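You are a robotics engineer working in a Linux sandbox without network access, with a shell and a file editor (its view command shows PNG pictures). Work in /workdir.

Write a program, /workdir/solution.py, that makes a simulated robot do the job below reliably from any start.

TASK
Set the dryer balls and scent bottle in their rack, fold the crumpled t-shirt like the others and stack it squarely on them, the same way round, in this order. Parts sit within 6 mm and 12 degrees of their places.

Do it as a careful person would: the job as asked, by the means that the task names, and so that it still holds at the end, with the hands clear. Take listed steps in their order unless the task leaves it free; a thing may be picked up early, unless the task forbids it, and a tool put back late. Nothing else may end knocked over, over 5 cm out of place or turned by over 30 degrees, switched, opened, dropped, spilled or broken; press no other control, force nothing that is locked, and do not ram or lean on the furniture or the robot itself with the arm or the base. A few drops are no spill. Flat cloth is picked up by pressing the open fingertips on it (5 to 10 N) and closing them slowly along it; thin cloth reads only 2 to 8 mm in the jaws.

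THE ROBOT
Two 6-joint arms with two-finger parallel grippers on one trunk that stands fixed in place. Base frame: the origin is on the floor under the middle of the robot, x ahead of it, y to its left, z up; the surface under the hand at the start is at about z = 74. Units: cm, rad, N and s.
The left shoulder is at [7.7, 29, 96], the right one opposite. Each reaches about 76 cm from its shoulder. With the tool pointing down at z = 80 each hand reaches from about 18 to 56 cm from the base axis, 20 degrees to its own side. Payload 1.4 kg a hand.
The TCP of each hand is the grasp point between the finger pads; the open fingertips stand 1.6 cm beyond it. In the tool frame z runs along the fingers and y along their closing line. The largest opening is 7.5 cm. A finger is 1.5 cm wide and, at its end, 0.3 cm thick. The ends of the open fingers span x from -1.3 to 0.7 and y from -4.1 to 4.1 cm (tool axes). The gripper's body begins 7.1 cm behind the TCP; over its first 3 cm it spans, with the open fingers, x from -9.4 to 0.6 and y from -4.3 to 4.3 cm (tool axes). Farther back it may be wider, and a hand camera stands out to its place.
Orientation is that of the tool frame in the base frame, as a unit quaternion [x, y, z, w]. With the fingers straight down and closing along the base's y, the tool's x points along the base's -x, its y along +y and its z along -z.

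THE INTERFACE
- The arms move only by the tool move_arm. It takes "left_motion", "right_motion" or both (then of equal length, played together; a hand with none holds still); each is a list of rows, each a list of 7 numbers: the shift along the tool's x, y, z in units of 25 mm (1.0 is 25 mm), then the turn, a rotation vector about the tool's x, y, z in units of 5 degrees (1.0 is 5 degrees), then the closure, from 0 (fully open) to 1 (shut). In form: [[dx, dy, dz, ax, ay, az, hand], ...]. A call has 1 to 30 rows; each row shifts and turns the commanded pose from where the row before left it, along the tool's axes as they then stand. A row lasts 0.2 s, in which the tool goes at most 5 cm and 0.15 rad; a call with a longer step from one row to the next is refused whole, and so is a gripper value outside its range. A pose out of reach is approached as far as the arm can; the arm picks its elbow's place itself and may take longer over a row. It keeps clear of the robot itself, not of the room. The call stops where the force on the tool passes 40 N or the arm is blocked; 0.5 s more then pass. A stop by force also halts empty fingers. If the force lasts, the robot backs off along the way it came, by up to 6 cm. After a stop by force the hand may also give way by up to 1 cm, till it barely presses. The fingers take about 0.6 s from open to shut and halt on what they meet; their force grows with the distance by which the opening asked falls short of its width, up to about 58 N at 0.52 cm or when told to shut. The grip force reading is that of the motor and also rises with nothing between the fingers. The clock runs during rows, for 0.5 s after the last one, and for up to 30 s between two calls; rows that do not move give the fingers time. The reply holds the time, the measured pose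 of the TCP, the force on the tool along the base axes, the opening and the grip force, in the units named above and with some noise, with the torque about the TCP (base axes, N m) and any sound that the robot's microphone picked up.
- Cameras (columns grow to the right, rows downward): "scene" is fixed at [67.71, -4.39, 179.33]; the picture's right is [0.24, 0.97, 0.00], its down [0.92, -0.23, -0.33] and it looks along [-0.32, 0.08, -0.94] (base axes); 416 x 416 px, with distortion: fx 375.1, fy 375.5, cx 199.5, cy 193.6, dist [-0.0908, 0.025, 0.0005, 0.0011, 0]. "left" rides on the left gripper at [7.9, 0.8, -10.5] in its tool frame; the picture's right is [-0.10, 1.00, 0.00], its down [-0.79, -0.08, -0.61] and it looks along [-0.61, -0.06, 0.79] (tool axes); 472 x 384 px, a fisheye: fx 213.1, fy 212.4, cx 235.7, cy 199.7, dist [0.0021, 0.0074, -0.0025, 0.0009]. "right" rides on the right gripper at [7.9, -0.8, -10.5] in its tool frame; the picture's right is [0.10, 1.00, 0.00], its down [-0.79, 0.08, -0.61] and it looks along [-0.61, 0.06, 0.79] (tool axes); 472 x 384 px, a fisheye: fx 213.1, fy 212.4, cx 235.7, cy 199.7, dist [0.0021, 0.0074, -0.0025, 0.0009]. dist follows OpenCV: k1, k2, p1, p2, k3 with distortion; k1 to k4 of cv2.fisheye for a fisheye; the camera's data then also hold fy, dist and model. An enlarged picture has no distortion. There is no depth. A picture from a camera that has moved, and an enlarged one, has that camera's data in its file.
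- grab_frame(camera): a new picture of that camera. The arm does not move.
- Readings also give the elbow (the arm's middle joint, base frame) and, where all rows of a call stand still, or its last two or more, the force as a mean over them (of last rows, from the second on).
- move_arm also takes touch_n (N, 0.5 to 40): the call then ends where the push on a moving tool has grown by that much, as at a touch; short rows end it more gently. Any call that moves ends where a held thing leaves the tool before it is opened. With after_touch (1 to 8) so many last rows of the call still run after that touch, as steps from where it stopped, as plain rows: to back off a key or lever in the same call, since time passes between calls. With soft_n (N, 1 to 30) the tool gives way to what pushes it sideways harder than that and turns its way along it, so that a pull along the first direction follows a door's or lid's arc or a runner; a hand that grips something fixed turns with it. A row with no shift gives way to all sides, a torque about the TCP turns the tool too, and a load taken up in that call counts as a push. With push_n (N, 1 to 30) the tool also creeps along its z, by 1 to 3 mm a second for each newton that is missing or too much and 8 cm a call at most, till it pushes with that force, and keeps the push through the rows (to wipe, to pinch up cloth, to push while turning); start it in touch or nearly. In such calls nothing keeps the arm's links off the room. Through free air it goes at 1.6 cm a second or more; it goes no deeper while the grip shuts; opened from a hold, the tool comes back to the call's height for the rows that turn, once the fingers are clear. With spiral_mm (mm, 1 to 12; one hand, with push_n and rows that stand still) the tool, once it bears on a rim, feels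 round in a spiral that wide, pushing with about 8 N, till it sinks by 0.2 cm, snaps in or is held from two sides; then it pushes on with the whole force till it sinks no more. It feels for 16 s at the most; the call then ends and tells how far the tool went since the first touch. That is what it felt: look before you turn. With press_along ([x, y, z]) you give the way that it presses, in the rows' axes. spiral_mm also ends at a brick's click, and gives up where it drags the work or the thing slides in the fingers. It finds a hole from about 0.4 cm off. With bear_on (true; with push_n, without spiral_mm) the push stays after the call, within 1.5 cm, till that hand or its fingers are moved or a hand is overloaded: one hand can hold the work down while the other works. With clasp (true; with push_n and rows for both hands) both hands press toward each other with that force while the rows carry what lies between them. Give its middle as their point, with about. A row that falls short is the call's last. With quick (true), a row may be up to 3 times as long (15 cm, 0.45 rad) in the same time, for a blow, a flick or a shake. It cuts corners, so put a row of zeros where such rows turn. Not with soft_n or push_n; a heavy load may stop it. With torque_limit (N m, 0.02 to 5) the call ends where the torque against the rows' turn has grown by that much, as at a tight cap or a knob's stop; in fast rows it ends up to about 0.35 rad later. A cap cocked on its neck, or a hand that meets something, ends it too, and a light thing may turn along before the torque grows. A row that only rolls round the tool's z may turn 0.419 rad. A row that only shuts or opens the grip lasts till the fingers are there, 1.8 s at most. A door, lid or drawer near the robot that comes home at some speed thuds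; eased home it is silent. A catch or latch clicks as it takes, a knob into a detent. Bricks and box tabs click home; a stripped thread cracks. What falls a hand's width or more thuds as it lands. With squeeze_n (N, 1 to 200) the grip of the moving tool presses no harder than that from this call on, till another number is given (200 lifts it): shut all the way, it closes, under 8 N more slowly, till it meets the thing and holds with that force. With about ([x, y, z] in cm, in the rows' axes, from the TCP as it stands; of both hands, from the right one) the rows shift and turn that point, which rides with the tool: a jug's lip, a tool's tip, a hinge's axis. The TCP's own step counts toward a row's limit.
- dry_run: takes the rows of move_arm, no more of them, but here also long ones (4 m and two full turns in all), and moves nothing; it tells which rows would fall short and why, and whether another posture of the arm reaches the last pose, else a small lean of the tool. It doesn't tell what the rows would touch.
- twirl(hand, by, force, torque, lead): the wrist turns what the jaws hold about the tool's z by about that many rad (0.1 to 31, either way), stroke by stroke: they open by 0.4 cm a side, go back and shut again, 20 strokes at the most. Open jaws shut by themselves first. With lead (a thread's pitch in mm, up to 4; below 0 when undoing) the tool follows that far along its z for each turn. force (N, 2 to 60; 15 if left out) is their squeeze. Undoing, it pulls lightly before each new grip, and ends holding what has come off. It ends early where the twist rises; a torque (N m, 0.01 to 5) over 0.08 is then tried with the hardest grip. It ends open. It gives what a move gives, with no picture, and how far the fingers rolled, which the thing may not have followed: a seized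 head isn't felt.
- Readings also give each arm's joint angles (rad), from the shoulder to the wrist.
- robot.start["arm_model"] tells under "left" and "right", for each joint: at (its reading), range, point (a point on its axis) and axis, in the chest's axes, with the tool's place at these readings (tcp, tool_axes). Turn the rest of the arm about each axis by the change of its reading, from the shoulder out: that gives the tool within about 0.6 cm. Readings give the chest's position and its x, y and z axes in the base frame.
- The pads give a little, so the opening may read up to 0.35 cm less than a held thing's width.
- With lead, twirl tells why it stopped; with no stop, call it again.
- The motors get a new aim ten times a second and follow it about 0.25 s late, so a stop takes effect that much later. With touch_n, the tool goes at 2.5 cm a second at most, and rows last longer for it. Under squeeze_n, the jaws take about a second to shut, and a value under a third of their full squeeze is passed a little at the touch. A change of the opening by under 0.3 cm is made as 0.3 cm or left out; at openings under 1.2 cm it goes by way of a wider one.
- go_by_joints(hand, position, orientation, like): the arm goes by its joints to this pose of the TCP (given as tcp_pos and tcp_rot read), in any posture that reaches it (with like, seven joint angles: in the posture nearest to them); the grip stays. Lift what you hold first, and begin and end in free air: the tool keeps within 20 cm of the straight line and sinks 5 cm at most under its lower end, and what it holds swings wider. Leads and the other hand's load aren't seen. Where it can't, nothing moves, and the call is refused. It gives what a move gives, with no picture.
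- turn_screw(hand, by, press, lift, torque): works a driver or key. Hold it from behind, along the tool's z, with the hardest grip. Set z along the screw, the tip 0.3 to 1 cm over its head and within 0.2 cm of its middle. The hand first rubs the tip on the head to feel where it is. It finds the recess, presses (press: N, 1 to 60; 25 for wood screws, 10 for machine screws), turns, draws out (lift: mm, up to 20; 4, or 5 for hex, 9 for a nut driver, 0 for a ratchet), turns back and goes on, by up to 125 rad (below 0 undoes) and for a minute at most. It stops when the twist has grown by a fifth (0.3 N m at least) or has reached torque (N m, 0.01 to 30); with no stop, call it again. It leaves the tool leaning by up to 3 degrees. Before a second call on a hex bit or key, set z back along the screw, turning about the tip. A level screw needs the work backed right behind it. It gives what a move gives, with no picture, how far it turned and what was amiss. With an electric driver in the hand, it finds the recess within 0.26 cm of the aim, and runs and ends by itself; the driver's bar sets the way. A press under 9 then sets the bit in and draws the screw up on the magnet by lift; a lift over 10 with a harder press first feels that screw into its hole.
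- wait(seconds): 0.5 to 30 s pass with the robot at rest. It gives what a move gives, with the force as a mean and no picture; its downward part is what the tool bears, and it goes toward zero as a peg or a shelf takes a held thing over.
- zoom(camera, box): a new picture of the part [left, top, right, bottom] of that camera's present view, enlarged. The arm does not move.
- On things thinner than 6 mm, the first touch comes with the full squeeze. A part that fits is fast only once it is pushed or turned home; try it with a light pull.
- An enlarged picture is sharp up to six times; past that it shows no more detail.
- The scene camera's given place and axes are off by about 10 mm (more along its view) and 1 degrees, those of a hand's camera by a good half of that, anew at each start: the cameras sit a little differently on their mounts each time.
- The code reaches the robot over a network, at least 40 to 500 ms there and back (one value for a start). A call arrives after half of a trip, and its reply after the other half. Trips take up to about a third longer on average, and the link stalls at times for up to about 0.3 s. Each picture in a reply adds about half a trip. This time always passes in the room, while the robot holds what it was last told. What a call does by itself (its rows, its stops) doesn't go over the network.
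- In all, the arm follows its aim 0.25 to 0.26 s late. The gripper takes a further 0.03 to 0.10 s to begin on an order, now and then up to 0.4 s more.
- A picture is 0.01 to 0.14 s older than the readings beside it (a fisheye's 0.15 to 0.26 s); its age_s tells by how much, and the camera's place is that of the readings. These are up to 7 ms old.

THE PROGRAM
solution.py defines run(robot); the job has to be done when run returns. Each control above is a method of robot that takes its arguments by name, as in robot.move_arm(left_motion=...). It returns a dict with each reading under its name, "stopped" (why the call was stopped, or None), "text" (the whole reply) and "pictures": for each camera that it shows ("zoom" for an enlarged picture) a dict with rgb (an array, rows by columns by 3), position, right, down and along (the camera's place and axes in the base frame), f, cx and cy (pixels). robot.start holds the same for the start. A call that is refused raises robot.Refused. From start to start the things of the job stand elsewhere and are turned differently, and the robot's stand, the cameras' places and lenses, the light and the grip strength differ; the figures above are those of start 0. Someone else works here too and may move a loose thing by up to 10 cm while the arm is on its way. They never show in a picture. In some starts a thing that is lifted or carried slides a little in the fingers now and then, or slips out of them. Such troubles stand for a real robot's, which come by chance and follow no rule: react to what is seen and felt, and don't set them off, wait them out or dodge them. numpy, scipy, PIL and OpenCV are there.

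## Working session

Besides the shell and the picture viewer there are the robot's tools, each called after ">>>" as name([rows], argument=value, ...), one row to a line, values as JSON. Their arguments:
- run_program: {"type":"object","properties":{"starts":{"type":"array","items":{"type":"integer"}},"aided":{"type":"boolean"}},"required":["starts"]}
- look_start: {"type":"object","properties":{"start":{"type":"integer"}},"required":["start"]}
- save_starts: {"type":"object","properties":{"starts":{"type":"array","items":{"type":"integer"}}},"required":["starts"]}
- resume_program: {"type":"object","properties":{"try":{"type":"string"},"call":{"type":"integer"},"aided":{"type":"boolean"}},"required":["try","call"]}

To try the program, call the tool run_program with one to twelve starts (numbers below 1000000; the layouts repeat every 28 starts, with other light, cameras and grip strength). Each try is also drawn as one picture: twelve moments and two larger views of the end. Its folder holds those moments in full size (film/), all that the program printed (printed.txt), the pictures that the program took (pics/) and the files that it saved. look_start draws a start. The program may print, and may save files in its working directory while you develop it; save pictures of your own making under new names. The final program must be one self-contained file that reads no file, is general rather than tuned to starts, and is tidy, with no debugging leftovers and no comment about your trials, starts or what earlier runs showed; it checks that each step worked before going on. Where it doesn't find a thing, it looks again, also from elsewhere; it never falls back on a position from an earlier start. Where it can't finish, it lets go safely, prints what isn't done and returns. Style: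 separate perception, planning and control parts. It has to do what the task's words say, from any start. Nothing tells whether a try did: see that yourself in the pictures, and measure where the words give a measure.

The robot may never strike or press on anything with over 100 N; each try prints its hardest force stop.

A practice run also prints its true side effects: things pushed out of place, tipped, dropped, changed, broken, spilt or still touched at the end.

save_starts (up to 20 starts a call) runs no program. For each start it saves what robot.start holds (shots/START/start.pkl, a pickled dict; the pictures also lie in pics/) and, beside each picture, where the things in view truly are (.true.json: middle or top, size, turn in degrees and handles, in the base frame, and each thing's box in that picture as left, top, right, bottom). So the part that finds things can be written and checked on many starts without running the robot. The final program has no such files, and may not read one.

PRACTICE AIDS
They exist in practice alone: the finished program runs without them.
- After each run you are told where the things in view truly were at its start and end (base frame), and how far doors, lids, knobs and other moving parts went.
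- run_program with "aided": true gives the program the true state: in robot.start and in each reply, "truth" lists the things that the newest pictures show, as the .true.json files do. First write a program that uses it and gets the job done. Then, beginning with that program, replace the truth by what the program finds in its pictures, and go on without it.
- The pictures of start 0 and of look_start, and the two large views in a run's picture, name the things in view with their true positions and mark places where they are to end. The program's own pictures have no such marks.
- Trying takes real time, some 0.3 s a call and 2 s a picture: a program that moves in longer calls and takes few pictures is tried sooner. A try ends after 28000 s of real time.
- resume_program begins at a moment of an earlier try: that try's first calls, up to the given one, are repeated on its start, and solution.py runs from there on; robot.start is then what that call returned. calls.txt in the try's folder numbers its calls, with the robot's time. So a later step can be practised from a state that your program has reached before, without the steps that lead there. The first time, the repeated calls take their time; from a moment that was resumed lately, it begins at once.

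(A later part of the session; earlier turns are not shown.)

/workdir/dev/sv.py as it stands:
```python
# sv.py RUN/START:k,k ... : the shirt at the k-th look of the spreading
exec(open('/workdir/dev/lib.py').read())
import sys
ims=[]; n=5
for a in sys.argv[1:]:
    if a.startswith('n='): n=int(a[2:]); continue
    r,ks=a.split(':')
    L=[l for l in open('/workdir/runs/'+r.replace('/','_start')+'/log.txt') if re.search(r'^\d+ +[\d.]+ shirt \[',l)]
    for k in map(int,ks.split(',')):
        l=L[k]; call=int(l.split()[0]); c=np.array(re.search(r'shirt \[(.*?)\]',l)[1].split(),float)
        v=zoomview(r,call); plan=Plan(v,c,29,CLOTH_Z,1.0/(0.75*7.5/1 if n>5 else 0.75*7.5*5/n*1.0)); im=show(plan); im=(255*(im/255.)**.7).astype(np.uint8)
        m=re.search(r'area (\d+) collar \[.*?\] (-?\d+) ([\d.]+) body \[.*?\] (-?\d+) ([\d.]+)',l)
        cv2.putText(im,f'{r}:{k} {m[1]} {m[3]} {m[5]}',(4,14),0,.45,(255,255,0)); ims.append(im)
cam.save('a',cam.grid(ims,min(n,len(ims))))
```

View /workdir/view/a.png

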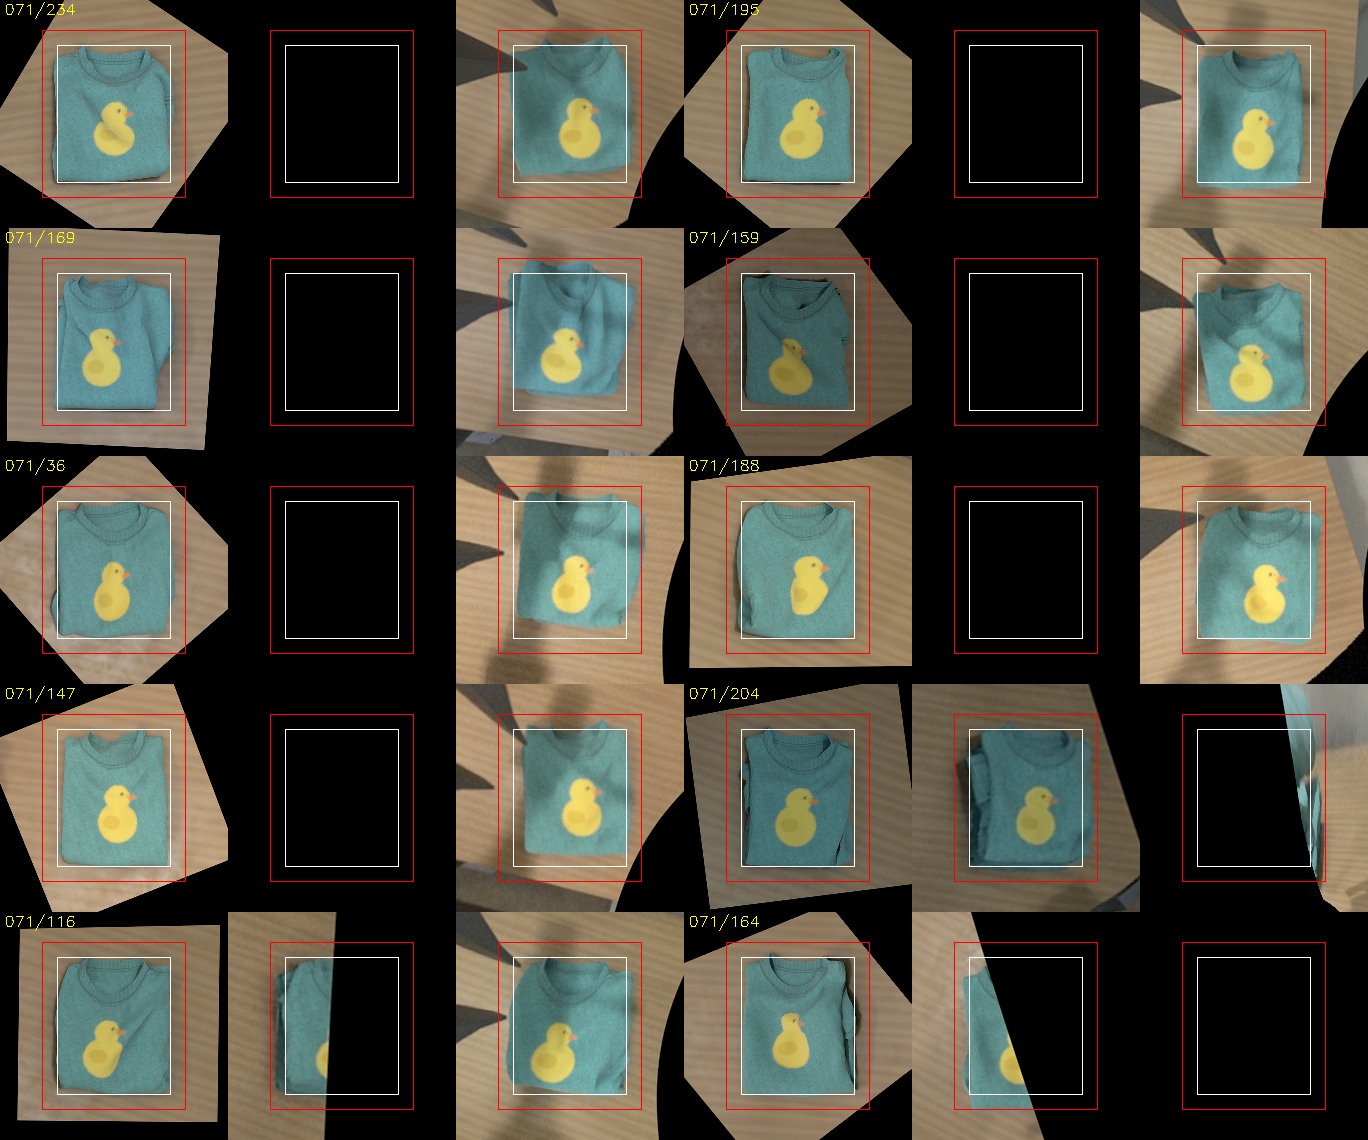

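>>> run_program(starts=[1000,1001,1002,1003,1004,1005,1006,1007,1008,1009,1010,1011])

```text
start 1000: the program ran to its end; ended at 580 s after 352 calls; force stops 0; side effects: none; picture: runs/072_start1000/film.png
truly, at the start (base frame, cm): wooden ball rack middle [42.1, 14.5, 74.9], turned -78.0 degrees; wool dryer ball middle [22.3, 9.9, 76.6], turned -114.0 degrees; wool dryer ball middle [39.6, -1.9, 76.6], turned 14.0 degrees; wool dryer ball middle [48.8, 0.4, 76.6], turned 49.0 degrees; wool dryer ball middle [27.7, -15.3, 76.6], turned -73.0 degrees; wool dryer ball middle [25.5, -7.5, 76.6], turned -98.0 degrees; wool dryer ball middle [21.4, -28.4, 76.6], turned -167.0 degrees; scent bottle middle [31.5, -30.8, 77.2], turned -88.0 degrees; teal t-shirt middle [42.2, -24.0, 76.2], its own corners (two of the hem, then the upper outer ends) [[37.1, -26.4, 74.3], [42.6, -23.4, 74.2], [45.4, -30.2, 74.1], [37.8, -12.5, 74.1]], the middle of its top edge [46.7, -20.5, 74.2], 22% lying open; wooden tray middle [35.0, 63.0, 75.1], turned -90.0 degrees; folded teal t-shirt middle [43.9, -64.2, 77.1], turned -109.0 degrees; folded teal t-shirt middle [43.7, -63.7, 75.0], turned -111.0 degrees
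truly, at the end (base frame, cm): wooden ball rack middle [41.9, 14.5, 74.9], turned -78.0 degrees; wool dryer ball middle [34.2, 9.6, 77.5], turned -88.0 degrees; wool dryer ball middle [46.9, 12.3, 77.5], turned 96.0 degrees; wool dryer ball middle [45.6, 18.7, 77.5], turned 138.0 degrees; wool dryer ball middle [40.5, 10.8, 77.5], turned -7.0 degrees; wool dryer ball middle [39.2, 17.3, 77.5], turned 1.0 degrees; wool dryer ball middle [32.9, 16.0, 77.5], turned -51.0 degrees; scent bottle middle [51.8, 16.5, 77.7], turned -41.0 degrees; teal t-shirt middle [43.2, -64.3, 79.6], its own corners (two of the hem, then the upper outer ends) [[50.7, -66.7, 79.7], [49.2, -69.5, 79.1], [43.0, -67.5, 79.1], [45.7, -68.4, 79.5]], the middle of its top edge [54.0, -66.9, 78.3], 28% lying open; wooden tray middle [35.0, 63.0, 75.1], turned -90.0 degrees; folded teal t-shirt middle [43.9, -64.2, 77.1], turned -109.0 degrees; folded teal t-shirt middle [43.7, -63.7, 75.0], turned -111.0 degrees
Done.

start 1001: the program ran to its end; ended at 538 s after 339 calls; force stops 0; side effects: none; picture: runs/072_start1001/film.png
truly, at the start (base frame, cm): wooden ball rack middle [49.3, 43.3, 74.9], turned -80.0 degrees; wool dryer ball middle [54.5, 17.4, 76.6], turned -55.0 degrees; wool dryer ball middle [54.2, 27.1, 76.6], turned -122.0 degrees; wool dryer ball middle [38.1, 9.4, 76.6], turned 31.0 degrees; wool dryer ball middle [36.9, 0.9, 76.6], turned -23.0 degrees; wool dryer ball middle [38.7, 20.3, 76.6], turned 178.0 degrees; wool dryer ball middle [38.0, -7.9, 76.6], turned -162.0 degrees; scent bottle middle [42.4, -18.1, 77.2], turned -166.0 degrees; teal t-shirt middle [60.1, -7.1, 76.2], its own corners (two of the hem, then the upper outer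 ends) [[55.1, -9.6, 74.3], [60.5, -6.6, 74.2], [63.5, -13.2, 74.1], [55.4, 4.2, 74.2]], the middle of its top edge [64.6, -3.5, 74.2], 22% lying open
truly, at the end (base frame, cm): wooden ball rack middle [49.2, 43.2, 74.9], turned -80.0 degrees; wool dryer ball middle [41.4, 38.5, 77.5], turned -55.0 degrees; wool dryer ball middle [47.8, 39.6, 77.5], turned -126.0 degrees; wool dryer ball middle [46.6, 46.2, 77.5], turned 81.0 degrees; wool dryer ball middle [54.1, 40.7, 77.5], turned -63.0 degrees; wool dryer ball middle [53.0, 47.2, 77.5], turned -40.0 degrees; wool dryer ball middle [40.2, 45.0, 77.5], turned -98.0 degrees; scent bottle middle [59.1, 45.0, 77.7], turned -95.0 degrees; teal t-shirt middle [60.7, -38.0, 79.7], its own corners (two of the hem, then the upper outer ends) [[67.5, -39.9, 78.8], [66.4, -43.9, 79.6], [62.4, -46.2, 78.9], [63.4, -41.4, 81.3]], the middle of its top edge [71.8, -36.0, 78.3], 24% lying open; folded teal t-shirt middle [62.0, -37.2, 77.1], turned -79.0 degrees; folded teal t-shirt middle [62.0, -36.3, 75.0], turned -81.0 degrees
Done.

start 1002: the program ran to its end; ended at 1228 s after 779 calls; force stops 0; side effects: none; picture: runs/072_start1002/film.png
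truly, at the start (base frame, cm): wooden ball rack middle [34.9, 36.3, 74.9], turned -57.0 degrees; wool dryer ball middle [35.3, 17.1, 76.6], turned 146.0 degrees; wool dryer ball middle [45.0, 18.5, 76.6], turned 114.0 degrees; wool dryer ball middle [55.8, 10.1, 76.6], turned 120.0 degrees; wool dryer ball middle [34.0, -18.4, 76.6], turned 70.0 degrees; wool dryer ball middle [25.8, 4.8, 76.6], turned 4.0 degrees; wool dryer ball middle [18.7, -3.3, 76.6], turned 85.0 degrees; scent bottle middle [26.9, -7.5, 77.2], turned 39.0 degrees; teal t-shirt middle [42.2, -4.0, 76.2], its own corners (two of the hem, then the upper outer ends) [[37.1, -6.4, 74.3], [42.6, -3.4, 74.2], [45.4, -10.2, 74.1], [37.8, 7.5, 74.1]], the middle of its top edge [46.7, -0.5, 74.2], 22% lying open; folded teal t-shirt middle [41.8, -36.9, 77.1], turned -105.0 degrees; folded teal t-shirt middle [41.6, -36.6, 75.0], turned -108.0 degrees
truly, at the end (base frame, cm): wooden ball rack middle [34.9, 36.3, 74.9], turned -57.0 degrees; wool dryer ball middle [40.3, 35.9, 77.5], turned -130.0 degrees; wool dryer ball middle [36.9, 41.5, 77.5], turned -100.0 degrees; wool dryer ball middle [31.4, 38.0, 77.6], turned 175.0 degrees; wool dryer ball middle [29.5, 28.9, 77.5], turned 171.0 degrees; wool dryer ball middle [35.0, 32.4, 77.5], turned 91.0 degrees; wool dryer ball middle [26.0, 34.4, 77.6], turned 155.0 degrees; scent bottle middle [43.5, 41.7, 77.7], turned 128.0 degrees; teal t-shirt middle [40.1, -36.1, 79.7], its own corners (two of the hem, then the upper outer ends) [[46.9, -38.1, 79.2], [45.4, -38.9, 78.9], [40.8, -41.5, 79.1], [40.4, -33.6, 79.4]], the middle of its top edge [51.2, -40.5, 78.3], 26% lying open; folded teal t-shirt middle [41.8, -36.9, 77.1], turned -105.0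 degrees; folded teal t-shirt middle [41.6, -36.6, 75.0], turned -108.0 degrees; wooden tray middle [35.0, 83.0, 75.1], turned -90.0 degrees
Spreading the shirt: the arm fell short of a pose.
Spreading the shirt: the shirt does not lie where it did.
Spreading the shirt: the arm fell short of a pose.
Spreading the shirt: the shirt does not lie where it did.
Spreading the shirt: the shirt does not lie where it did.
Done.

start 1003: the program ran to its end; ended at 1868 s after 1020 calls; force stops 1, the hardest at 40 N; side effects: none; picture: runs/072_start1003/film.png
truly, at the start (base frame, cm): wooden ball rack middle [48.8, 25.1, 74.9], turned 79.0 degrees; wool dryer ball middle [37.6, -1.1, 76.6], turned 116.0 degrees; wool dryer ball middle [39.0, 7.9, 76.6], turned -44.0 degrees; wool dryer ball middle [52.2, 2.6, 76.6], turned 12.0 degrees; wool dryer ball middle [28.4, -0.7, 76.6], turned 102.0 degrees; wool dryer ball middle [27.3, -14.5, 76.6], turned 58.0 degrees; wool dryer ball middle [27.3, -26.0, 76.6], turned -69.0 degrees; scent bottle middle [32.2, -36.9, 77.2], turned -117.0 degrees; teal t-shirt middle [51.0, -23.8, 76.2], its own corners (two of the hem, then the upper outer ends) [[46.7, -27.3, 74.3], [51.3, -23.1, 74.2], [55.8, -28.9, 74.1], [43.9, -13.8, 74.2]], the middle of its top edge [54.6, -19.2, 74.2], 22% lying open; folded teal t-shirt middle [50.6, -43.1, 77.1], turned -88.0 degrees; folded teal t-shirt middle [50.5, -42.7, 75.0], turned -91.0 degrees
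truly, at the end (base frame, cm): wooden ball rack middle [48.7, 25.1, 74.9], turned 79.0 degrees; wool dryer ball middle [44.9, 29.2, 77.6], turned 121.0 degrees; wool dryer ball middle [57.7, 26.7, 77.5], turned -15.0 degrees; wool dryer ball middle [50.0, 21.5, 77.5], turned 25.0 degrees; wool dryer ball middle [56.4, 20.2, 77.5], turned -106.0 degrees; wool dryer ball middle [51.4, 28.0, 77.5], turned 108.0 degrees; wool dryer ball middle [43.6, 22.8, 77.5], turned -47.0 degrees; scent bottle middle [39.0, 27.1, 77.7], turned 2.0 degrees; teal t-shirt middle [50.6, -42.1, 79.7], its own corners (two of the hem, then the upper outer ends) [[56.1, -41.4, 79.5], [57.0, -42.6, 79.7], [53.3, -42.7, 79.4], [52.6, -35.5, 79.1]], the middle of its top edge [61.1, -42.0, 78.3], 25% lying open; wooden tray middle [40.0, 68.0, 75.1], turned -90.0 degrees; folded teal t-shirt middle [50.6, -43.1, 77.1], turned -88.0 degrees; folded teal t-shirt middle [50.5, -42.7, 75.0], turned -91.0 degrees
Racking a ball: the ball is not where it was.
Folding the shirt in half: the arm was stopped in row 5 (left hand): the held thing left the tool.
Folding the shirt anew: size.
Spreading the shirt: the arm was stopped in row 8 (right hand): the force on the tool passed its limit at 40 N (the readings are from after the stop).
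Folding the shirt anew: it could not be spread out.
Clearing the table: the arm fell short of a pose.
Done.

start 1004: the program ran to its end; ended at 732 s after 424 calls; force stops 0; side effects: none; picture: runs/072_start1004/film.png
truly, at the start (base frame, cm): wooden ball rack middle [34.3, 36.9, 74.9], turned -68.0 degrees; wool dryer ball middle [45.2, 6.9, 76.6], turned 29.0 degrees; wool dryer ball middle [35.5, 10.7, 76.6], turned -26.0 degrees; wool dryer ball middle [26.5, 10.3, 76.6], turned -39.0 degrees; wool dryer ball middle [32.1, 20.9, 76.6], turned -134.0 degrees; wool dryer ball middle [25.6, -5.6, 76.6], turned -92.0 degrees; wool dryer ball middle [20.8, -26.5, 76.6], turned -162.0 degrees; scent bottle middle [28.6, -22.2, 77.2], turned -128.0 degrees; teal t-shirt middle [40.7, -11.9, 76.2], its own corners (two of the hem, then the upper outer ends) [[35.6, -14.0, 74.3], [41.2, -11.4, 74.2], [43.7, -18.3, 74.1], [36.8, -0.3, 74.2]], the middle of its top edge [45.5, -8.6, 74.2], 22% lying open
truly, at the end (base frame, cm): wooden ball rack middle [34.2, 36.9, 74.9], turned -68.0 degrees; wool dryer ball middle [37.2, 41.6, 77.5], turned 176.0 degrees; wool dryer ball middle [33.5, 33.1, 77.5], turned 26.0 degrees; wool dryer ball middle [31.1, 39.2, 77.5], turned 77.0 degrees; wool dryer ball middle [39.6, 35.4, 77.5], turned -67.0 degrees; wool dryer ball middle [27.5, 30.7, 77.5], turned -7.0 degrees; wool dryer ball middle [25.2, 36.8, 77.5], turned -56.0 degrees; scent bottle middle [43.5, 40.5, 77.7], turned -55.0 degrees; teal t-shirt middle [42.7, -44.4, 79.6], its own corners (two of the hem, then the upper outer ends) [[48.8, -39.7, 78.7], [44.6, -45.8, 81.1], [46.1, -44.9, 80.7], [43.7, -39.1, 80.0]], the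 middle of its top edge [53.4, -40.5, 78.3], 27% lying open; folded teal t-shirt middle [44.1, -45.0, 77.1], turned -68.0 degrees; folded teal t-shirt middle [43.9, -44.7, 75.0], turned -71.0 degrees; wooden tray middle [35.0, 78.0, 75.1], turned -90.0 degrees
Done.

start 1005: the program ran to its end; ended at 569 s after 344 calls; force stops 1, the hardest at 40 N; side effects: none; picture: runs/072_start1005/film.png
truly, at the start (base frame, cm): wooden ball rack middle [56.5, 33.0, 74.9], turned -18.0 degrees; wool dryer ball middle [41.6, 7.0, 76.6], turned -128.0 degrees; wool dryer ball middle [33.0, 26.9, 76.6], turned 19.0 degrees; wool dryer ball middle [64.4, 13.0, 76.6], turned -66.0 degrees; wool dryer ball middle [53.0, 12.0, 76.6], turned 133.0 degrees; wool dryer ball middle [32.3, 6.2, 76.6], turned 148.0 degrees; wool dryer ball middle [41.6, -28.5, 76.6], turned -164.0 degrees; scent bottle middle [24.5, -19.8, 77.2], turned 104.0 degrees; teal t-shirt middle [50.3, -10.5, 76.2], its own corners (two of the hem, then the upper outer ends) [[44.9, -12.0, 74.3], [50.8, -10.0, 74.2], [52.5, -17.2, 74.1], [47.9, 1.5, 74.2]], the middle of its top edge [55.4, -7.8, 74.2], 22% lying open
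truly, at the end (base frame, cm): wooden ball rack middle [56.0, 32.8, 74.9], turned -16.0 degrees; wool dryer ball middle [58.6, 29.9, 77.5], turned -52.0 degrees; wool dryer ball middle [60.4, 36.2, 77.5], turned -6.0 degrees; wool dryer ball middle [50.5, 25.5, 77.5], turned -101.0 degrees; wool dryer ball middle [54.1, 38.0, 77.5], turned 112.0 degrees; wool dryer ball middle [56.9, 23.7, 77.5], turned 84.0 degrees; wool dryer ball middle [52.3, 31.9, 77.5], turned -116.0 degrees; scent bottle middle [58.9, 42.4, 77.7], turned 155.0 degrees; teal t-shirt middle [44.1, -48.9, 79.6], its own corners (two of the hem, then the upper outer ends) [[51.6, -48.3, 78.8], [51.1, -49.0, 79.0], [47.7, -49.8, 79.1], [45.9, -49.4, 80.3]], the middle of its top edge [55.3, -48.8, 78.3], 26% lying open; folded teal t-shirt middle [45.2, -48.6, 77.1], turned -92.0 degrees; folded teal t-shirt middle [45.1, -48.5, 75.0], turned -95.0 degrees; wooden tray middle [40.0, 78.0, 75.1], turned -90.0 degrees
Done.

start 1006: the program ran to its end; ended at 468 s after 330 calls; force stops 1, the hardest at 40 N; side effects: none; picture: runs/072_start1006/film.png
truly, at the start (base frame, cm): wooden ball rack middle [46.7, 35.5, 74.9], turned -16.0 degrees; wool dryer ball middle [33.7, 11.1, 76.6], turned 19.0 degrees; wool dryer ball middle [64.5, 14.1, 76.6], turned 130.0 degrees; wool dryer ball middle [44.1, 13.3, 76.6], turned 150.0 degrees; wool dryer ball middle [31.6, 42.8, 76.6], turned -39.0 degrees; wool dryer ball middle [38.6, 1.3, 76.6], turned 6.0 degrees; wool dryer ball middle [30.2, -7.6, 76.6], turned -179.0 degrees; scent bottle middle [37.9, -7.5, 77.2], turned -137.0 degrees; teal t-shirt middle [57.1, -5.4, 76.2], its own corners (two of the hem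, then the upper outer ends) [[51.7, -6.8, 74.3], [57.6, -4.9, 74.2], [59.3, -12.0, 74.1], [54.7, 6.7, 74.1]], the middle of its top edge [62.2, -2.7, 74.2], 22% lying open
truly, at the end (base frame, cm): wooden ball rack middle [46.3, 35.2, 74.9], turned -15.0 degrees; wool dryer ball middle [44.2, 40.5, 77.5], turned 24.0 degrees; wool dryer ball middle [41.0, 27.8, 77.5], turned 98.0 degrees; wool dryer ball middle [42.6, 34.1, 77.5], turned 135.0 degrees; wool dryer ball middle [50.6, 38.8, 77.5], turned -83.0 degrees; wool dryer ball middle [47.2, 26.2, 77.5], turned 112.0 degrees; wool dryer ball middle [49.0, 32.5, 77.5], turned -45.0 degrees; scent bottle middle [48.9, 45.0, 77.7], turned -67.0 degrees; teal t-shirt middle [48.2, -41.8, 79.9], its own corners (two of the hem, then the upper outer ends) [[56.7, -41.0, 78.9], [57.8, -47.6, 78.9], [47.5, -43.5, 78.7], [49.6, -44.4, 81.8]], the middle of its top edge [59.5, -43.1, 78.5], 24% lying open; folded teal t-shirt middle [46.6, -42.2, 77.1], turned -96.0 degrees; folded teal t-shirt middle [47.8, -41.2, 75.0], turned -94.0 degrees; wooden tray middle [45.0, 83.0, 75.1], turned -90.0 degrees
Done.

start 1007: the program ran to its end; ended at 2003 s after 1325 calls; force stops 0; side effects: none; picture: runs/072_start1007/film.png
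truly, at the start (base frame, cm): wooden ball rack middle [48.5, 25.6, 74.9], turned -22.0 degrees; wool dryer ball middle [31.8, 29.6, 76.6], turned -75.0 degrees; wool dryer ball middle [25.6, 3.3, 76.6], turned -100.0 degrees; wool dryer ball middle [51.3, 1.3, 76.6], turned -164.0 degrees; wool dryer ball middle [20.6, -22.0, 76.6], turned 104.0 degrees; wool dryer ball middle [42.7, 5.1, 76.6], turned -13.0 degrees; wool dryer ball middle [28.2, -5.1, 76.6], turned -26.0 degrees; scent bottle middle [29.6, -24.8, 77.2], turned 77.0 degrees; teal t-shirt middle [43.9, -19.7, 76.2], its own corners (two of the hem, then the upper outer ends) [[38.7, -21.7, 74.3], [44.4, -19.1, 74.2], [46.8, -26.0, 74.1], [40.2, -7.9, 74.2]], the middle of its top edge [48.7, -16.4, 74.2], 22% lying open
truly, at the end (base frame, cm): wooden ball rack middle [48.5, 25.6, 74.9], turned -23.0 degrees; wool dryer ball middle [48.3, 16.6, 77.5], turned -168.0 degrees; wool dryer ball middle [47.0, 31.0, 77.5], turned -72.0 degrees; wool dryer ball middle [44.6, 25.0, 77.5], turned -180.0 degrees; wool dryer ball middle [42.2, 19.0, 77.5], turned 137.0 degrees; wool dryer ball middle [53.2, 28.4, 77.5], turned -23.0 degrees; wool dryer ball middle [50.7, 22.5, 77.5], turned 95.0 degrees; scent bottle middle [52.4, 34.8, 77.7], turned 125.0 degrees; teal t-shirt middle [60.3, -11.4, 74.9], its own corners (two of the hem, then the upper outer ends) [[47.0, 5.9, 74.2], [41.5, -18.1, 74.3], [59.1, -21.3, 74.6], [68.5, 8.3, 75.6]], the middle of its top edge [69.4, -17.1, 76.1], 69% lying open; folded teal t-shirt middle [45.7, -53.5, 77.1], turned -85.0 degrees; folded teal t-shirt middle [45.7, -52.9, 75.0], turned -87.0 degrees; wooden tray middle [35.0, 73.0, 75.1], turned -90.0 degrees
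Folding the shirt anew: collar not in the middle.
Spreading the shirt: the arm fell short of a pose.
Folding the shirt anew: it could not be spread out.
Spreading the shirt: the left hand holds no cloth.
CRASH Cap('cap') [('travel', 1787), ('move', 1765), ('_send', 1743), ('call', 3071)]

start 1008: the program ran to its end; ended at 2001 s after 1344 calls; force stops 1, the hardest at 40 N; side effects: none; picture: runs/072_start1008/film.png
truly, at the start (base frame, cm): wooden ball rack middle [43.7, 32.5, 74.9], turned 52.0 degrees; wool dryer ball middle [33.1, 14.4, 76.6], turned 109.0 degrees; wool dryer ball middle [34.1, -15.7, 76.6], turned -49.0 degrees; wool dryer ball middle [44.7, 9.2, 76.6], turned 97.0 degrees; wool dryer ball middle [67.0, 13.1, 76.6], turned 160.0 degrees; wool dryer ball middle [34.4, 4.3, 76.6], turned -27.0 degrees; wool dryer ball middle [32.4, -31.6, 76.6], turned 64.0 degrees; scent bottle middle [36.9, -5.1, 77.2], turned -6.0 degrees; teal t-shirt middle [52.2, -14.0, 76.2], its own corners (two of the hem, then the upper outer ends) [[47.1, -16.4, 74.3], [52.6, -13.4, 74.2], [55.4, -20.2, 74.1], [47.8, -2.5, 74.1]], the middle of its top edge [56.7, -10.5, 74.2], 22% lying open
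truly, at the end (base frame, cm): wooden ball rack middle [43.2, 32.5, 74.9], turned 53.0 degrees; wool dryer ball middle [52.1, 30.0, 77.5], turned 120.0 degrees; wool dryer ball middle [41.6, 37.7, 77.5], turned -21.0 degrees; wool dryer ball middle [46.7, 34.0, 77.5], turned 85.0 degrees; wool dryer ball middle [37.6, 32.5, 77.5], turned 117.0 degrees; wool dryer ball middle [48.1, 24.8, 77.5], turned 74.0 degrees; wool dryer ball middle [42.9, 28.7, 77.6], turned -174.0 degrees; scent bottle middle [35.1, 38.4, 77.7], turned 62.0 degrees; teal t-shirt middle [56.8, -3.7, 75.2], its own corners (two of the hem, then the upper outer ends) [[69.2, 8.5, 78.8], [73.1, -12.1, 75.6], [41.7, -11.4, 75.8], [48.6, 5.7, 74.2]], the middle of its top edge [40.2, -5.9, 74.2], 59% lying open
Spreading the shirt: the left hand holds no cloth.
Folding the shirt anew: it could not be spread out.
Spreading the shirt: the arm was stopped in row 2 (right hand): the force on the tool passed its limit at 40 N (the readings are from after the stop).
Folding the shirt anew: it could not be spread out.
CRASH Cap('cap') [('travel', 1787), ('move', 1765), ('_send', 1743), ('call', 3071)]

start 1009: the program ran to its end; ended at 502 s after 351 calls; force stops 0; side effects: none; picture: runs/072_start1009/film.png
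truly, at the start (base frame, cm): wooden ball rack middle [59.0, 29.1, 74.9], turned 78.0 degrees; wool dryer ball middle [48.3, 6.1, 76.6], turned -13.0 degrees; wool dryer ball middle [33.5, -2.9, 76.6], turned -130.0 degrees; wool dryer ball middle [61.0, 9.6, 76.6], turned -63.0 degrees; wool dryer ball middle [42.5, -3.1, 76.6], turned 58.0 degrees; wool dryer ball middle [42.2, -13.2, 76.6], turned -74.0 degrees; wool dryer ball middle [44.7, -23.3, 76.6], turned -38.0 degrees; scent bottle middle [55.1, -32.2, 77.2], turned -172.0 degrees; teal t-shirt middle [61.8, -19.5, 76.2], its own corners (two of the hem, then the upper outer ends) [[56.6, -21.4, 74.3], [62.2, -18.9, 74.2], [64.6, -25.9, 74.1], [58.3, -7.7, 74.2]], the middle of its top edge [66.6, -16.3, 74.2], 22% lying open
truly, at the end (base frame, cm): wooden ball rack middle [59.0, 29.1, 74.9], turned 78.0 degrees; wool dryer ball middle [66.5, 24.1, 77.5], turned 67.0 degrees; wool dryer ball middle [68.0, 30.6, 77.5], turned -80.0 degrees; wool dryer ball middle [53.9, 26.8, 77.6], turned -90.0 degrees; wool dryer ball middle [61.7, 31.9, 77.5], turned 75.0 degrees; wool dryer ball middle [60.3, 25.5, 77.5], turned -85.0 degrees; wool dryer ball middle [55.3, 33.2, 77.5], turned 43.0 degrees; scent bottle middle [49.3, 31.2, 77.7], turned 150.0 degrees; teal t-shirt middle [51.2, -47.1, 79.6], its own corners (two of the hem, then the upper outer ends) [[57.8, -44.0, 78.7], [59.3, -49.6, 79.5], [46.9, -49.3, 79.5], [54.5, -50.4, 80.4]], the middle of its top edge [62.9, -48.2, 78.3], 26% lying open; folded teal t-shirt middle [52.1, -48.0, 77.1], turned -82.0 degrees; folded teal t-shirt middle [52.1, -47.1, 75.0], turned -84.0 degrees; wooden tray middle [50.0, 73.0, 75.1], turned -90.0 degrees
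Done.

start 1010: the program ran to its end; ended at 499 s after 326 calls; force stops 0; side effects: none; picture: runs/072_start1010/film.png
truly, at the start (base frame, cm): wooden ball rack middle [49.5, 23.3, 74.9], turned -90.0 degrees; wool dryer ball middle [52.9, -1.8, 76.6], turned -128.0 degrees; wool dryer ball middle [43.6, 10.1, 76.6], turned 119.0 degrees; wool dryer ball middle [62.5, 8.9, 76.6], turned -62.0 degrees; wool dryer ball middle [34.7, 0.2, 76.6], turned 135.0 degrees; wool dryer ball middle [35.8, -9.1, 76.6], turned 171.0 degrees; wool dryer ball middle [45.2, -36.2, 76.6], turned 119.0 degrees; scent bottle middle [37.2, -28.9, 77.2], turned 89.0 degrees; teal t-shirt middle [53.6, -23.2, 76.2], its own corners (two of the hem, then the upper outer ends) [[48.5, -25.6, 74.3], [54.0, -22.7, 74.2], [56.9, -29.4, 74.1], [49.1, -11.8, 74.2]], the middle of its top edge [58.1, -19.7, 74.2], 22% lying open
truly, at the end (base frame, cm): wooden ball rack middle [49.4, 23.3, 74.9], turned -90.0 degrees; wool dryer ball middle [47.4, 26.6, 77.5], turned -87.0 degrees; wool dryer ball middle [53.8, 19.9, 77.5], turned 174.0 degrees; wool dryer ball middle [40.8, 20.0, 77.5], turned -49.0 degrees; wool dryer ball middle [53.8, 26.5, 77.5], turned -79.0 degrees; wool dryer ball middle [47.4, 20.0, 77.5], turned -140.0 degrees; wool dryer ball middle [40.9, 26.5, 77.5], turned 177.0 degrees; scent bottle middle [59.5, 23.2, 77.7], turned -174.0 degrees; teal t-shirt middle [42.5, -56.3, 79.6], its own corners (two of the hem, then the upper outer ends) [[49.8, -59.8, 79.1], [49.6, -61.3, 79.2], [37.8, -61.3, 80.1], [42.6, -54.2, 79.1]], the middle of its top edge [53.4, -61.8, 78.3], 27% lying open; folded teal t-shirt middle [44.2, -57.7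, 77.1], turned -115.0 degrees; folded teal t-shirt middle [44.1, -56.8, 75.0], turned -118.0 degrees; wooden tray middle [45.0, 68.0, 75.1], turned -90.0 degrees
Done.

start 1011: the program ran to its end; ended at 1996 s after 1385 calls; force stops 0; side effects: none; picture: runs/072_start1011/film.png
truly, at the start (base frame, cm): wooden ball rack middle [47.7, 28.1, 74.9], turned -123.0 degrees; wool dryer ball middle [45.4, 7.4, 76.6], turned 142.0 degrees; wool dryer ball middle [40.4, -10.7, 76.6], turned -173.0 degrees; wool dryer ball middle [57.7, 3.4, 76.6], turned 76.0 degrees; wool dryer ball middle [34.9, 5.4, 76.6], turned 11.0 degrees; wool dryer ball middle [42.3, -29.7, 76.6], turned 165.0 degrees; wool dryer ball middle [35.7, -19.8, 76.6], turned -127.0 degrees; scent bottle middle [42.5, -20.4, 77.2], turned 17.0 degrees; teal t-shirt middle [61.4, -20.5, 76.2], its own corners (two of the hem, then the upper outer ends) [[56.8, -23.6, 74.3], [61.7, -19.9, 74.2], [65.6, -26.1, 74.1], [55.3, -9.8, 74.2]], the middle of its top edge [65.4, -16.3, 74.2], 22% lying open
truly, at the end (base frame, cm): wooden ball rack middle [47.6, 28.1, 74.9], turned -123.0 degrees; wool dryer ball middle [49.5, 22.8, 77.5], turned 83.0 degrees; wool dryer ball middle [47.8, 32.0, 77.5], turned -146.0 degrees; wool dryer ball middle [38.6, 30.0, 77.5], turned 48.0 degrees; wool dryer ball middle [53.1, 28.4, 77.5], turned -15.0 degrees; wool dryer ball middle [42.4, 35.5, 77.5], turned -128.0 degrees; wool dryer ball middle [44.0, 26.5, 77.5], turned -92.0 degrees; scent bottle middle [56.0, 22.6, 77.7], turned 76.0 degrees; teal t-shirt middle [60.9, -52.3, 79.5], its own corners (two of the hem, then the upper outer ends) [[67.2, -52.7, 78.7], [61.8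, -59.0, 78.6], [60.0, -58.5, 79.6], [66.7, -49.1, 79.1]], the middle of its top edge [70.7, -56.3, 78.9], 27% lying open; folded teal t-shirt middle [60.8, -53.5, 77.1], turned -107.0 degrees; wooden tray middle [50.0, 73.0, 75.1], turned -90.0 degrees; folded teal t-shirt middle [60.7, -53.1, 75.0], turned -109.0 degrees
Folding the shirt anew: not smooth.
Folding the shirt anew: it did not lie square on the pile.
Spreading the shirt: the arm fell short of a pose.
Folding the shirt anew: it could not be spread out.
Done.
```

```bash
cd /workdir; python dev/sp.py 072 2>&1 | cut -c1-1500; grep -h "STOP" runs/072*/log.txt | cut -c1-150; for s in 1002 1003 1007 1008 1011; do grep -o "wall [0-9]*" runs/072_start$s/log.txt | tail -1; done; ls -la --time-style=full-iso runs/072_start*/film.png | awk '{print $7,$9}'
```

```text
== 1000 >335/.30/2.5 heaSp>1244/.08/1.0 Sp>1341/.12/0.5 Sp>1398/.10/0.4   F382 half pkg over0.9 over-0.0[Done.]
== 1001 >328/.33/2.5 heaSp>1219/.10/1.2 Sp>1459/.07/0.8   F318 half pkg over-1.2[Done.]
== 1002 >328/.29/2.5 heaSpt[short]>238/.42/2.7 heaSp[moved]>239/.42/2.7 heaSp[short]>239/.42/2.7 corSp>505/.22/2.3 corL[moved]>505/.22/2.3 corL[moved]>505/.22/2.3 corL>754/.34/2.1 corL>1016/.13/1.5^ SSSSSScorL>730/.39/2.2 corL>868/.33/2.1^ corL>710/.25/2.4 R>460/.24/2.9 corLt>1047/.36/1.5^ corL>988/.29/1.7 corL>830/.27/2.2 corL>1103/.39/1.2 waiSpt>1008/.08/1.4 Sp>1415/.05/0.5   F968 half pkg over0.3 over-0.5[Done.]
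== 1003 >309/.42/2.6 heaSp>1167/.06/1.3 Sp>1382/.08/0.5 Sp>1428/.07/0.6  F428 halfb[stop] half pkg[size.]>312/.16/2.5^ corSpt>445/.28/2.6 corSpt>1008/.33/1.4 corL>845/.39/2.0 corL>978/.34/1.8 corL>924/.30/1.8 corL>900/.38/2.0 corLt>865/.33/1.9^ corL>1034/.24/1.4 R>472/.22/2.6^ corLt>721/.29/2.7 corLt>793/.34/1.8 corLt>591/.33/2.5^ corL>578/.35/2.4 corL>627/.29/2.8 T>652/.38/2.7 corL>503/.31/3.0 corL>554/.34/2.9 T>562/.40/2.9 corL>464/.29/2.9 R![stop][it could not be spread]>431/.34/2.9 corSp>612/.26/2.5 corL>1179/.12/1.2 Sp>1385/.18/0.4   F1625 half[short] pkg over-0.8[Done.]
== 1004 >330/.32/2.6 heaSp>1000/.20/1.5 corLt>929/.34/1.7^ corL>1032/.32/1.3 SSSsidSp>1118/.09/1.1^ SSSsidSp>1107/.09/1.4 Sp>1334/.07/0.5   F510 half pkg over-1.0[Done.]
== 1005 >318/.34/2.6 heaSp>1192/.08/1.1 Sp>1402/.08/0.6   F357 half! pkg over-1.0[Done.]
== 1006 >333/.31/2.5 heaSp>1025/.11/1.6 Sp>1305/.16/0.3   F283 half pkg over-0.4[Done.]
== 1007 >318/.34/2.6 heaSp>1203/.07/1.0 Sp>1413/.10/0.3  F343 half pkg[collar not in the midd]>405/.39/2.5^ corSpt>514/.34/2.4 corLt>894/.36/1.8 corL>938/.37/2.0^ corL>1007/.42/1.2 waiSpt>888/.39/1.9 corL>925/.33/1.8^ corLt>824/.29/1.8 corLt>858/.33/2.0^ R>480/.40/2.8 corLt>959/.31/1.9^ corLt>810/.32/2.2 corLt>818/.36/2.0^ corL>776/.33/2.2^ corL>1164/.19/0.5^ SSSflaSpt>1017/.17/1.2 SSSp[short]>1096/.16/1.1 SSSSSSsidSp>1166/.34/0.9^ sidSp>1219/.30/0.7 SSSR>471/.33/2.9 corL[it could not be spread]>1176/.25/1.0 SSSsidSp>1353/.13/0.4^ SSSsidSp[nocloth]>1361/.12/0.5^ SSSflaSpt>1191/.16/0.9 SSSSSSflaSpt>1012/.25/1.3^ corLt>904/.34/1.9 corLt>928/.29/1.7^ corL>617/.32/2.0 corL>1027/.36/1.1 waiSpt>890/.28/2.0 corL>1018/.33/1.5^ corL>794/.31/0.7  SSScorL[CRASH Cap('cap') [('tr]
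== 1008 >318/.35/2.6 heaSp>1050/.31/1.3 corLt>906/.37/1.9^ corL>930/.36/1.8 corL>964/.26/1.8^ corLt>881/.20/1.7 SSSSSSsidSpt>893/.31/2.1^ corL>917/.33/1.8 corL>861/.24/1.6^ corL[nocloth]>875/.12/1.6^ SSSsidSp>1080/.20/1.5 corLt>910/.31/1.8^ corLt>856/.28/2.3 corLt>1031/.29/1.4^ corL>567/.22/2.0 corL>972/.38/1.4 corL>991/.26/1.6^ corLt>994/.28/1.6 corLt>929/.29/2.0^ R>499/.35/2.6 corL[it could not be spread]>957/.36/1.8 corL>1085/.35/1.4 corLt>964/.28/1.6^ corL>932/.38/1.8 corSpt>898/.26/1.7 corLt>974/.29/1.7 corLt>871/.33/1.9^ corLt>862/.34/1.8 corL>999/.29/1.8^ R>472/.37/2.9 corL>1044/.15/1.4^ SSSflaSpt>809/.23/2.4 corLt>566/.39/2.5^ corL![stop]>570/.39/2.4^ corL>868/.34/1.9 corL>659/.34/1.5 TT>706/.32/2.2 corL>1128/.38/1.3^ sidSpt>1048/.10/1.2 SSSSSSsidSp>1150/.21/0.9^ hemL[it could not be spread]>910/.32/1.8  corL[CRASH Cap('cap') [('tr]
== 1009 >326/.33/2.5 heaSp>1064/.13/1.5 Sp>1348/.26/0.2   F319 half pkg over-0.4[Done.]
== 1010 >325/.34/2.6 heaSp>1157/.07/1.2 Sp>1404/.05/0.7   F317 half pkg over-0.8[Done.]
== 1011 >325/.32/2.5 heaSp>1159/.06/1.3 Sp>1380/.11/0.6 Sp>1424/.09/0.4  F390 half pkg[not smooth.]>418/.29/2.5^ corSpt>728/.31/2.8 corL>1343/.28/0.7 waiSp>947/.10/1.8 Sp>1335/.17/0.6 Sp>1447/.12/0.4  F699 half pkg over1.4 over0.7[it did not lie square ]>498/.31/2.4^ corL>741/.37/2.3^ corL>962/.36/1.7 corL>892/.33/2.0^ corLt>692/.39/2.7 corLt>762/.28/2.5^ corLt>628/.24/2.4 corL>690/.32/2.5 corL>1087/.41/1.4 R>542/.13/2.8 corLt>936/.28/1.8 corL>1028/.31/1.2^ SSSflaSpt>933/.12/1.8 SSSSSSsidSp>1015/.30/1.7^ corLt>684/.29/2.6 corLt>1026/.19/1.2^ SSSflaSp[short]>1026/.21/1.2^ SSSflaSpt>966/.25/1.6 R>408/.38/2.9 corSpt>921/.17/1.8 SSSSSSsidSp[it could not be spread]>1289/.14/0.5^ SSSsidSp>1343/.13/0.5 Sp>1390/.12/0.4   F1798 half pkg over-0.4[Done.]
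336 584.9    !! STOP stopped in row 5 (left hand): the held thing left the tool; the commanded pose is now the measured one {'left': array([30. , -0.7
812 1494.8    !! STOP stopped in row 8 (right hand): the force on the tool passed its limit at 40 N (the readings are from after the stop); the comman
309 499.1    !! STOP stopped in row 1 (left hand): the force on the tool passed its limit at 40 N (the readings are from after the stop); the commande
 49  56.0    !! STOP stopped in row 1 (left hand): the force on the tool passed its limit at 40 N (the readings are from after the stop); the commande
1122 1677.1    !! STOP stopped in row 2 (right hand): the force on the tool passed its limit at 40 N (the readings are from after the stop); the comma
00:00:00.000000000 runs/072_start1000/film.png
00:00:00.000000000 runs/072_start1001/film.png
00:00:00.000000000 runs/072_start1002/film.png
00:00:00.000000000 runs/072_start1003/film.png
00:00:00.000000000 runs/072_start1004/film.png
00:00:00.000000000 runs/072_start1005/film.png
00:00:00.000000000 runs/072_start1006/film.png
00:00:00.000000000 runs/072_start1007/film.png
00:00:00.000000000 runs/072_start1008/film.png
00:00:00.000000000 runs/072_start1009/film.png
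00:00:00.000000000 runs/072_start1010/film.png
00:00:00.000000000 runs/072_start1011/film.png
```

```bash
cd /workdir; python dev/sv.py 072/1008:0,1,2,3,4,5,6,7,8,9,10,11,12,13,14,15,16,17,18,19,20,21,22,23,24,25,26,27,28,29,30,31,32,33,34 n=7
```

```text
(no output)
```

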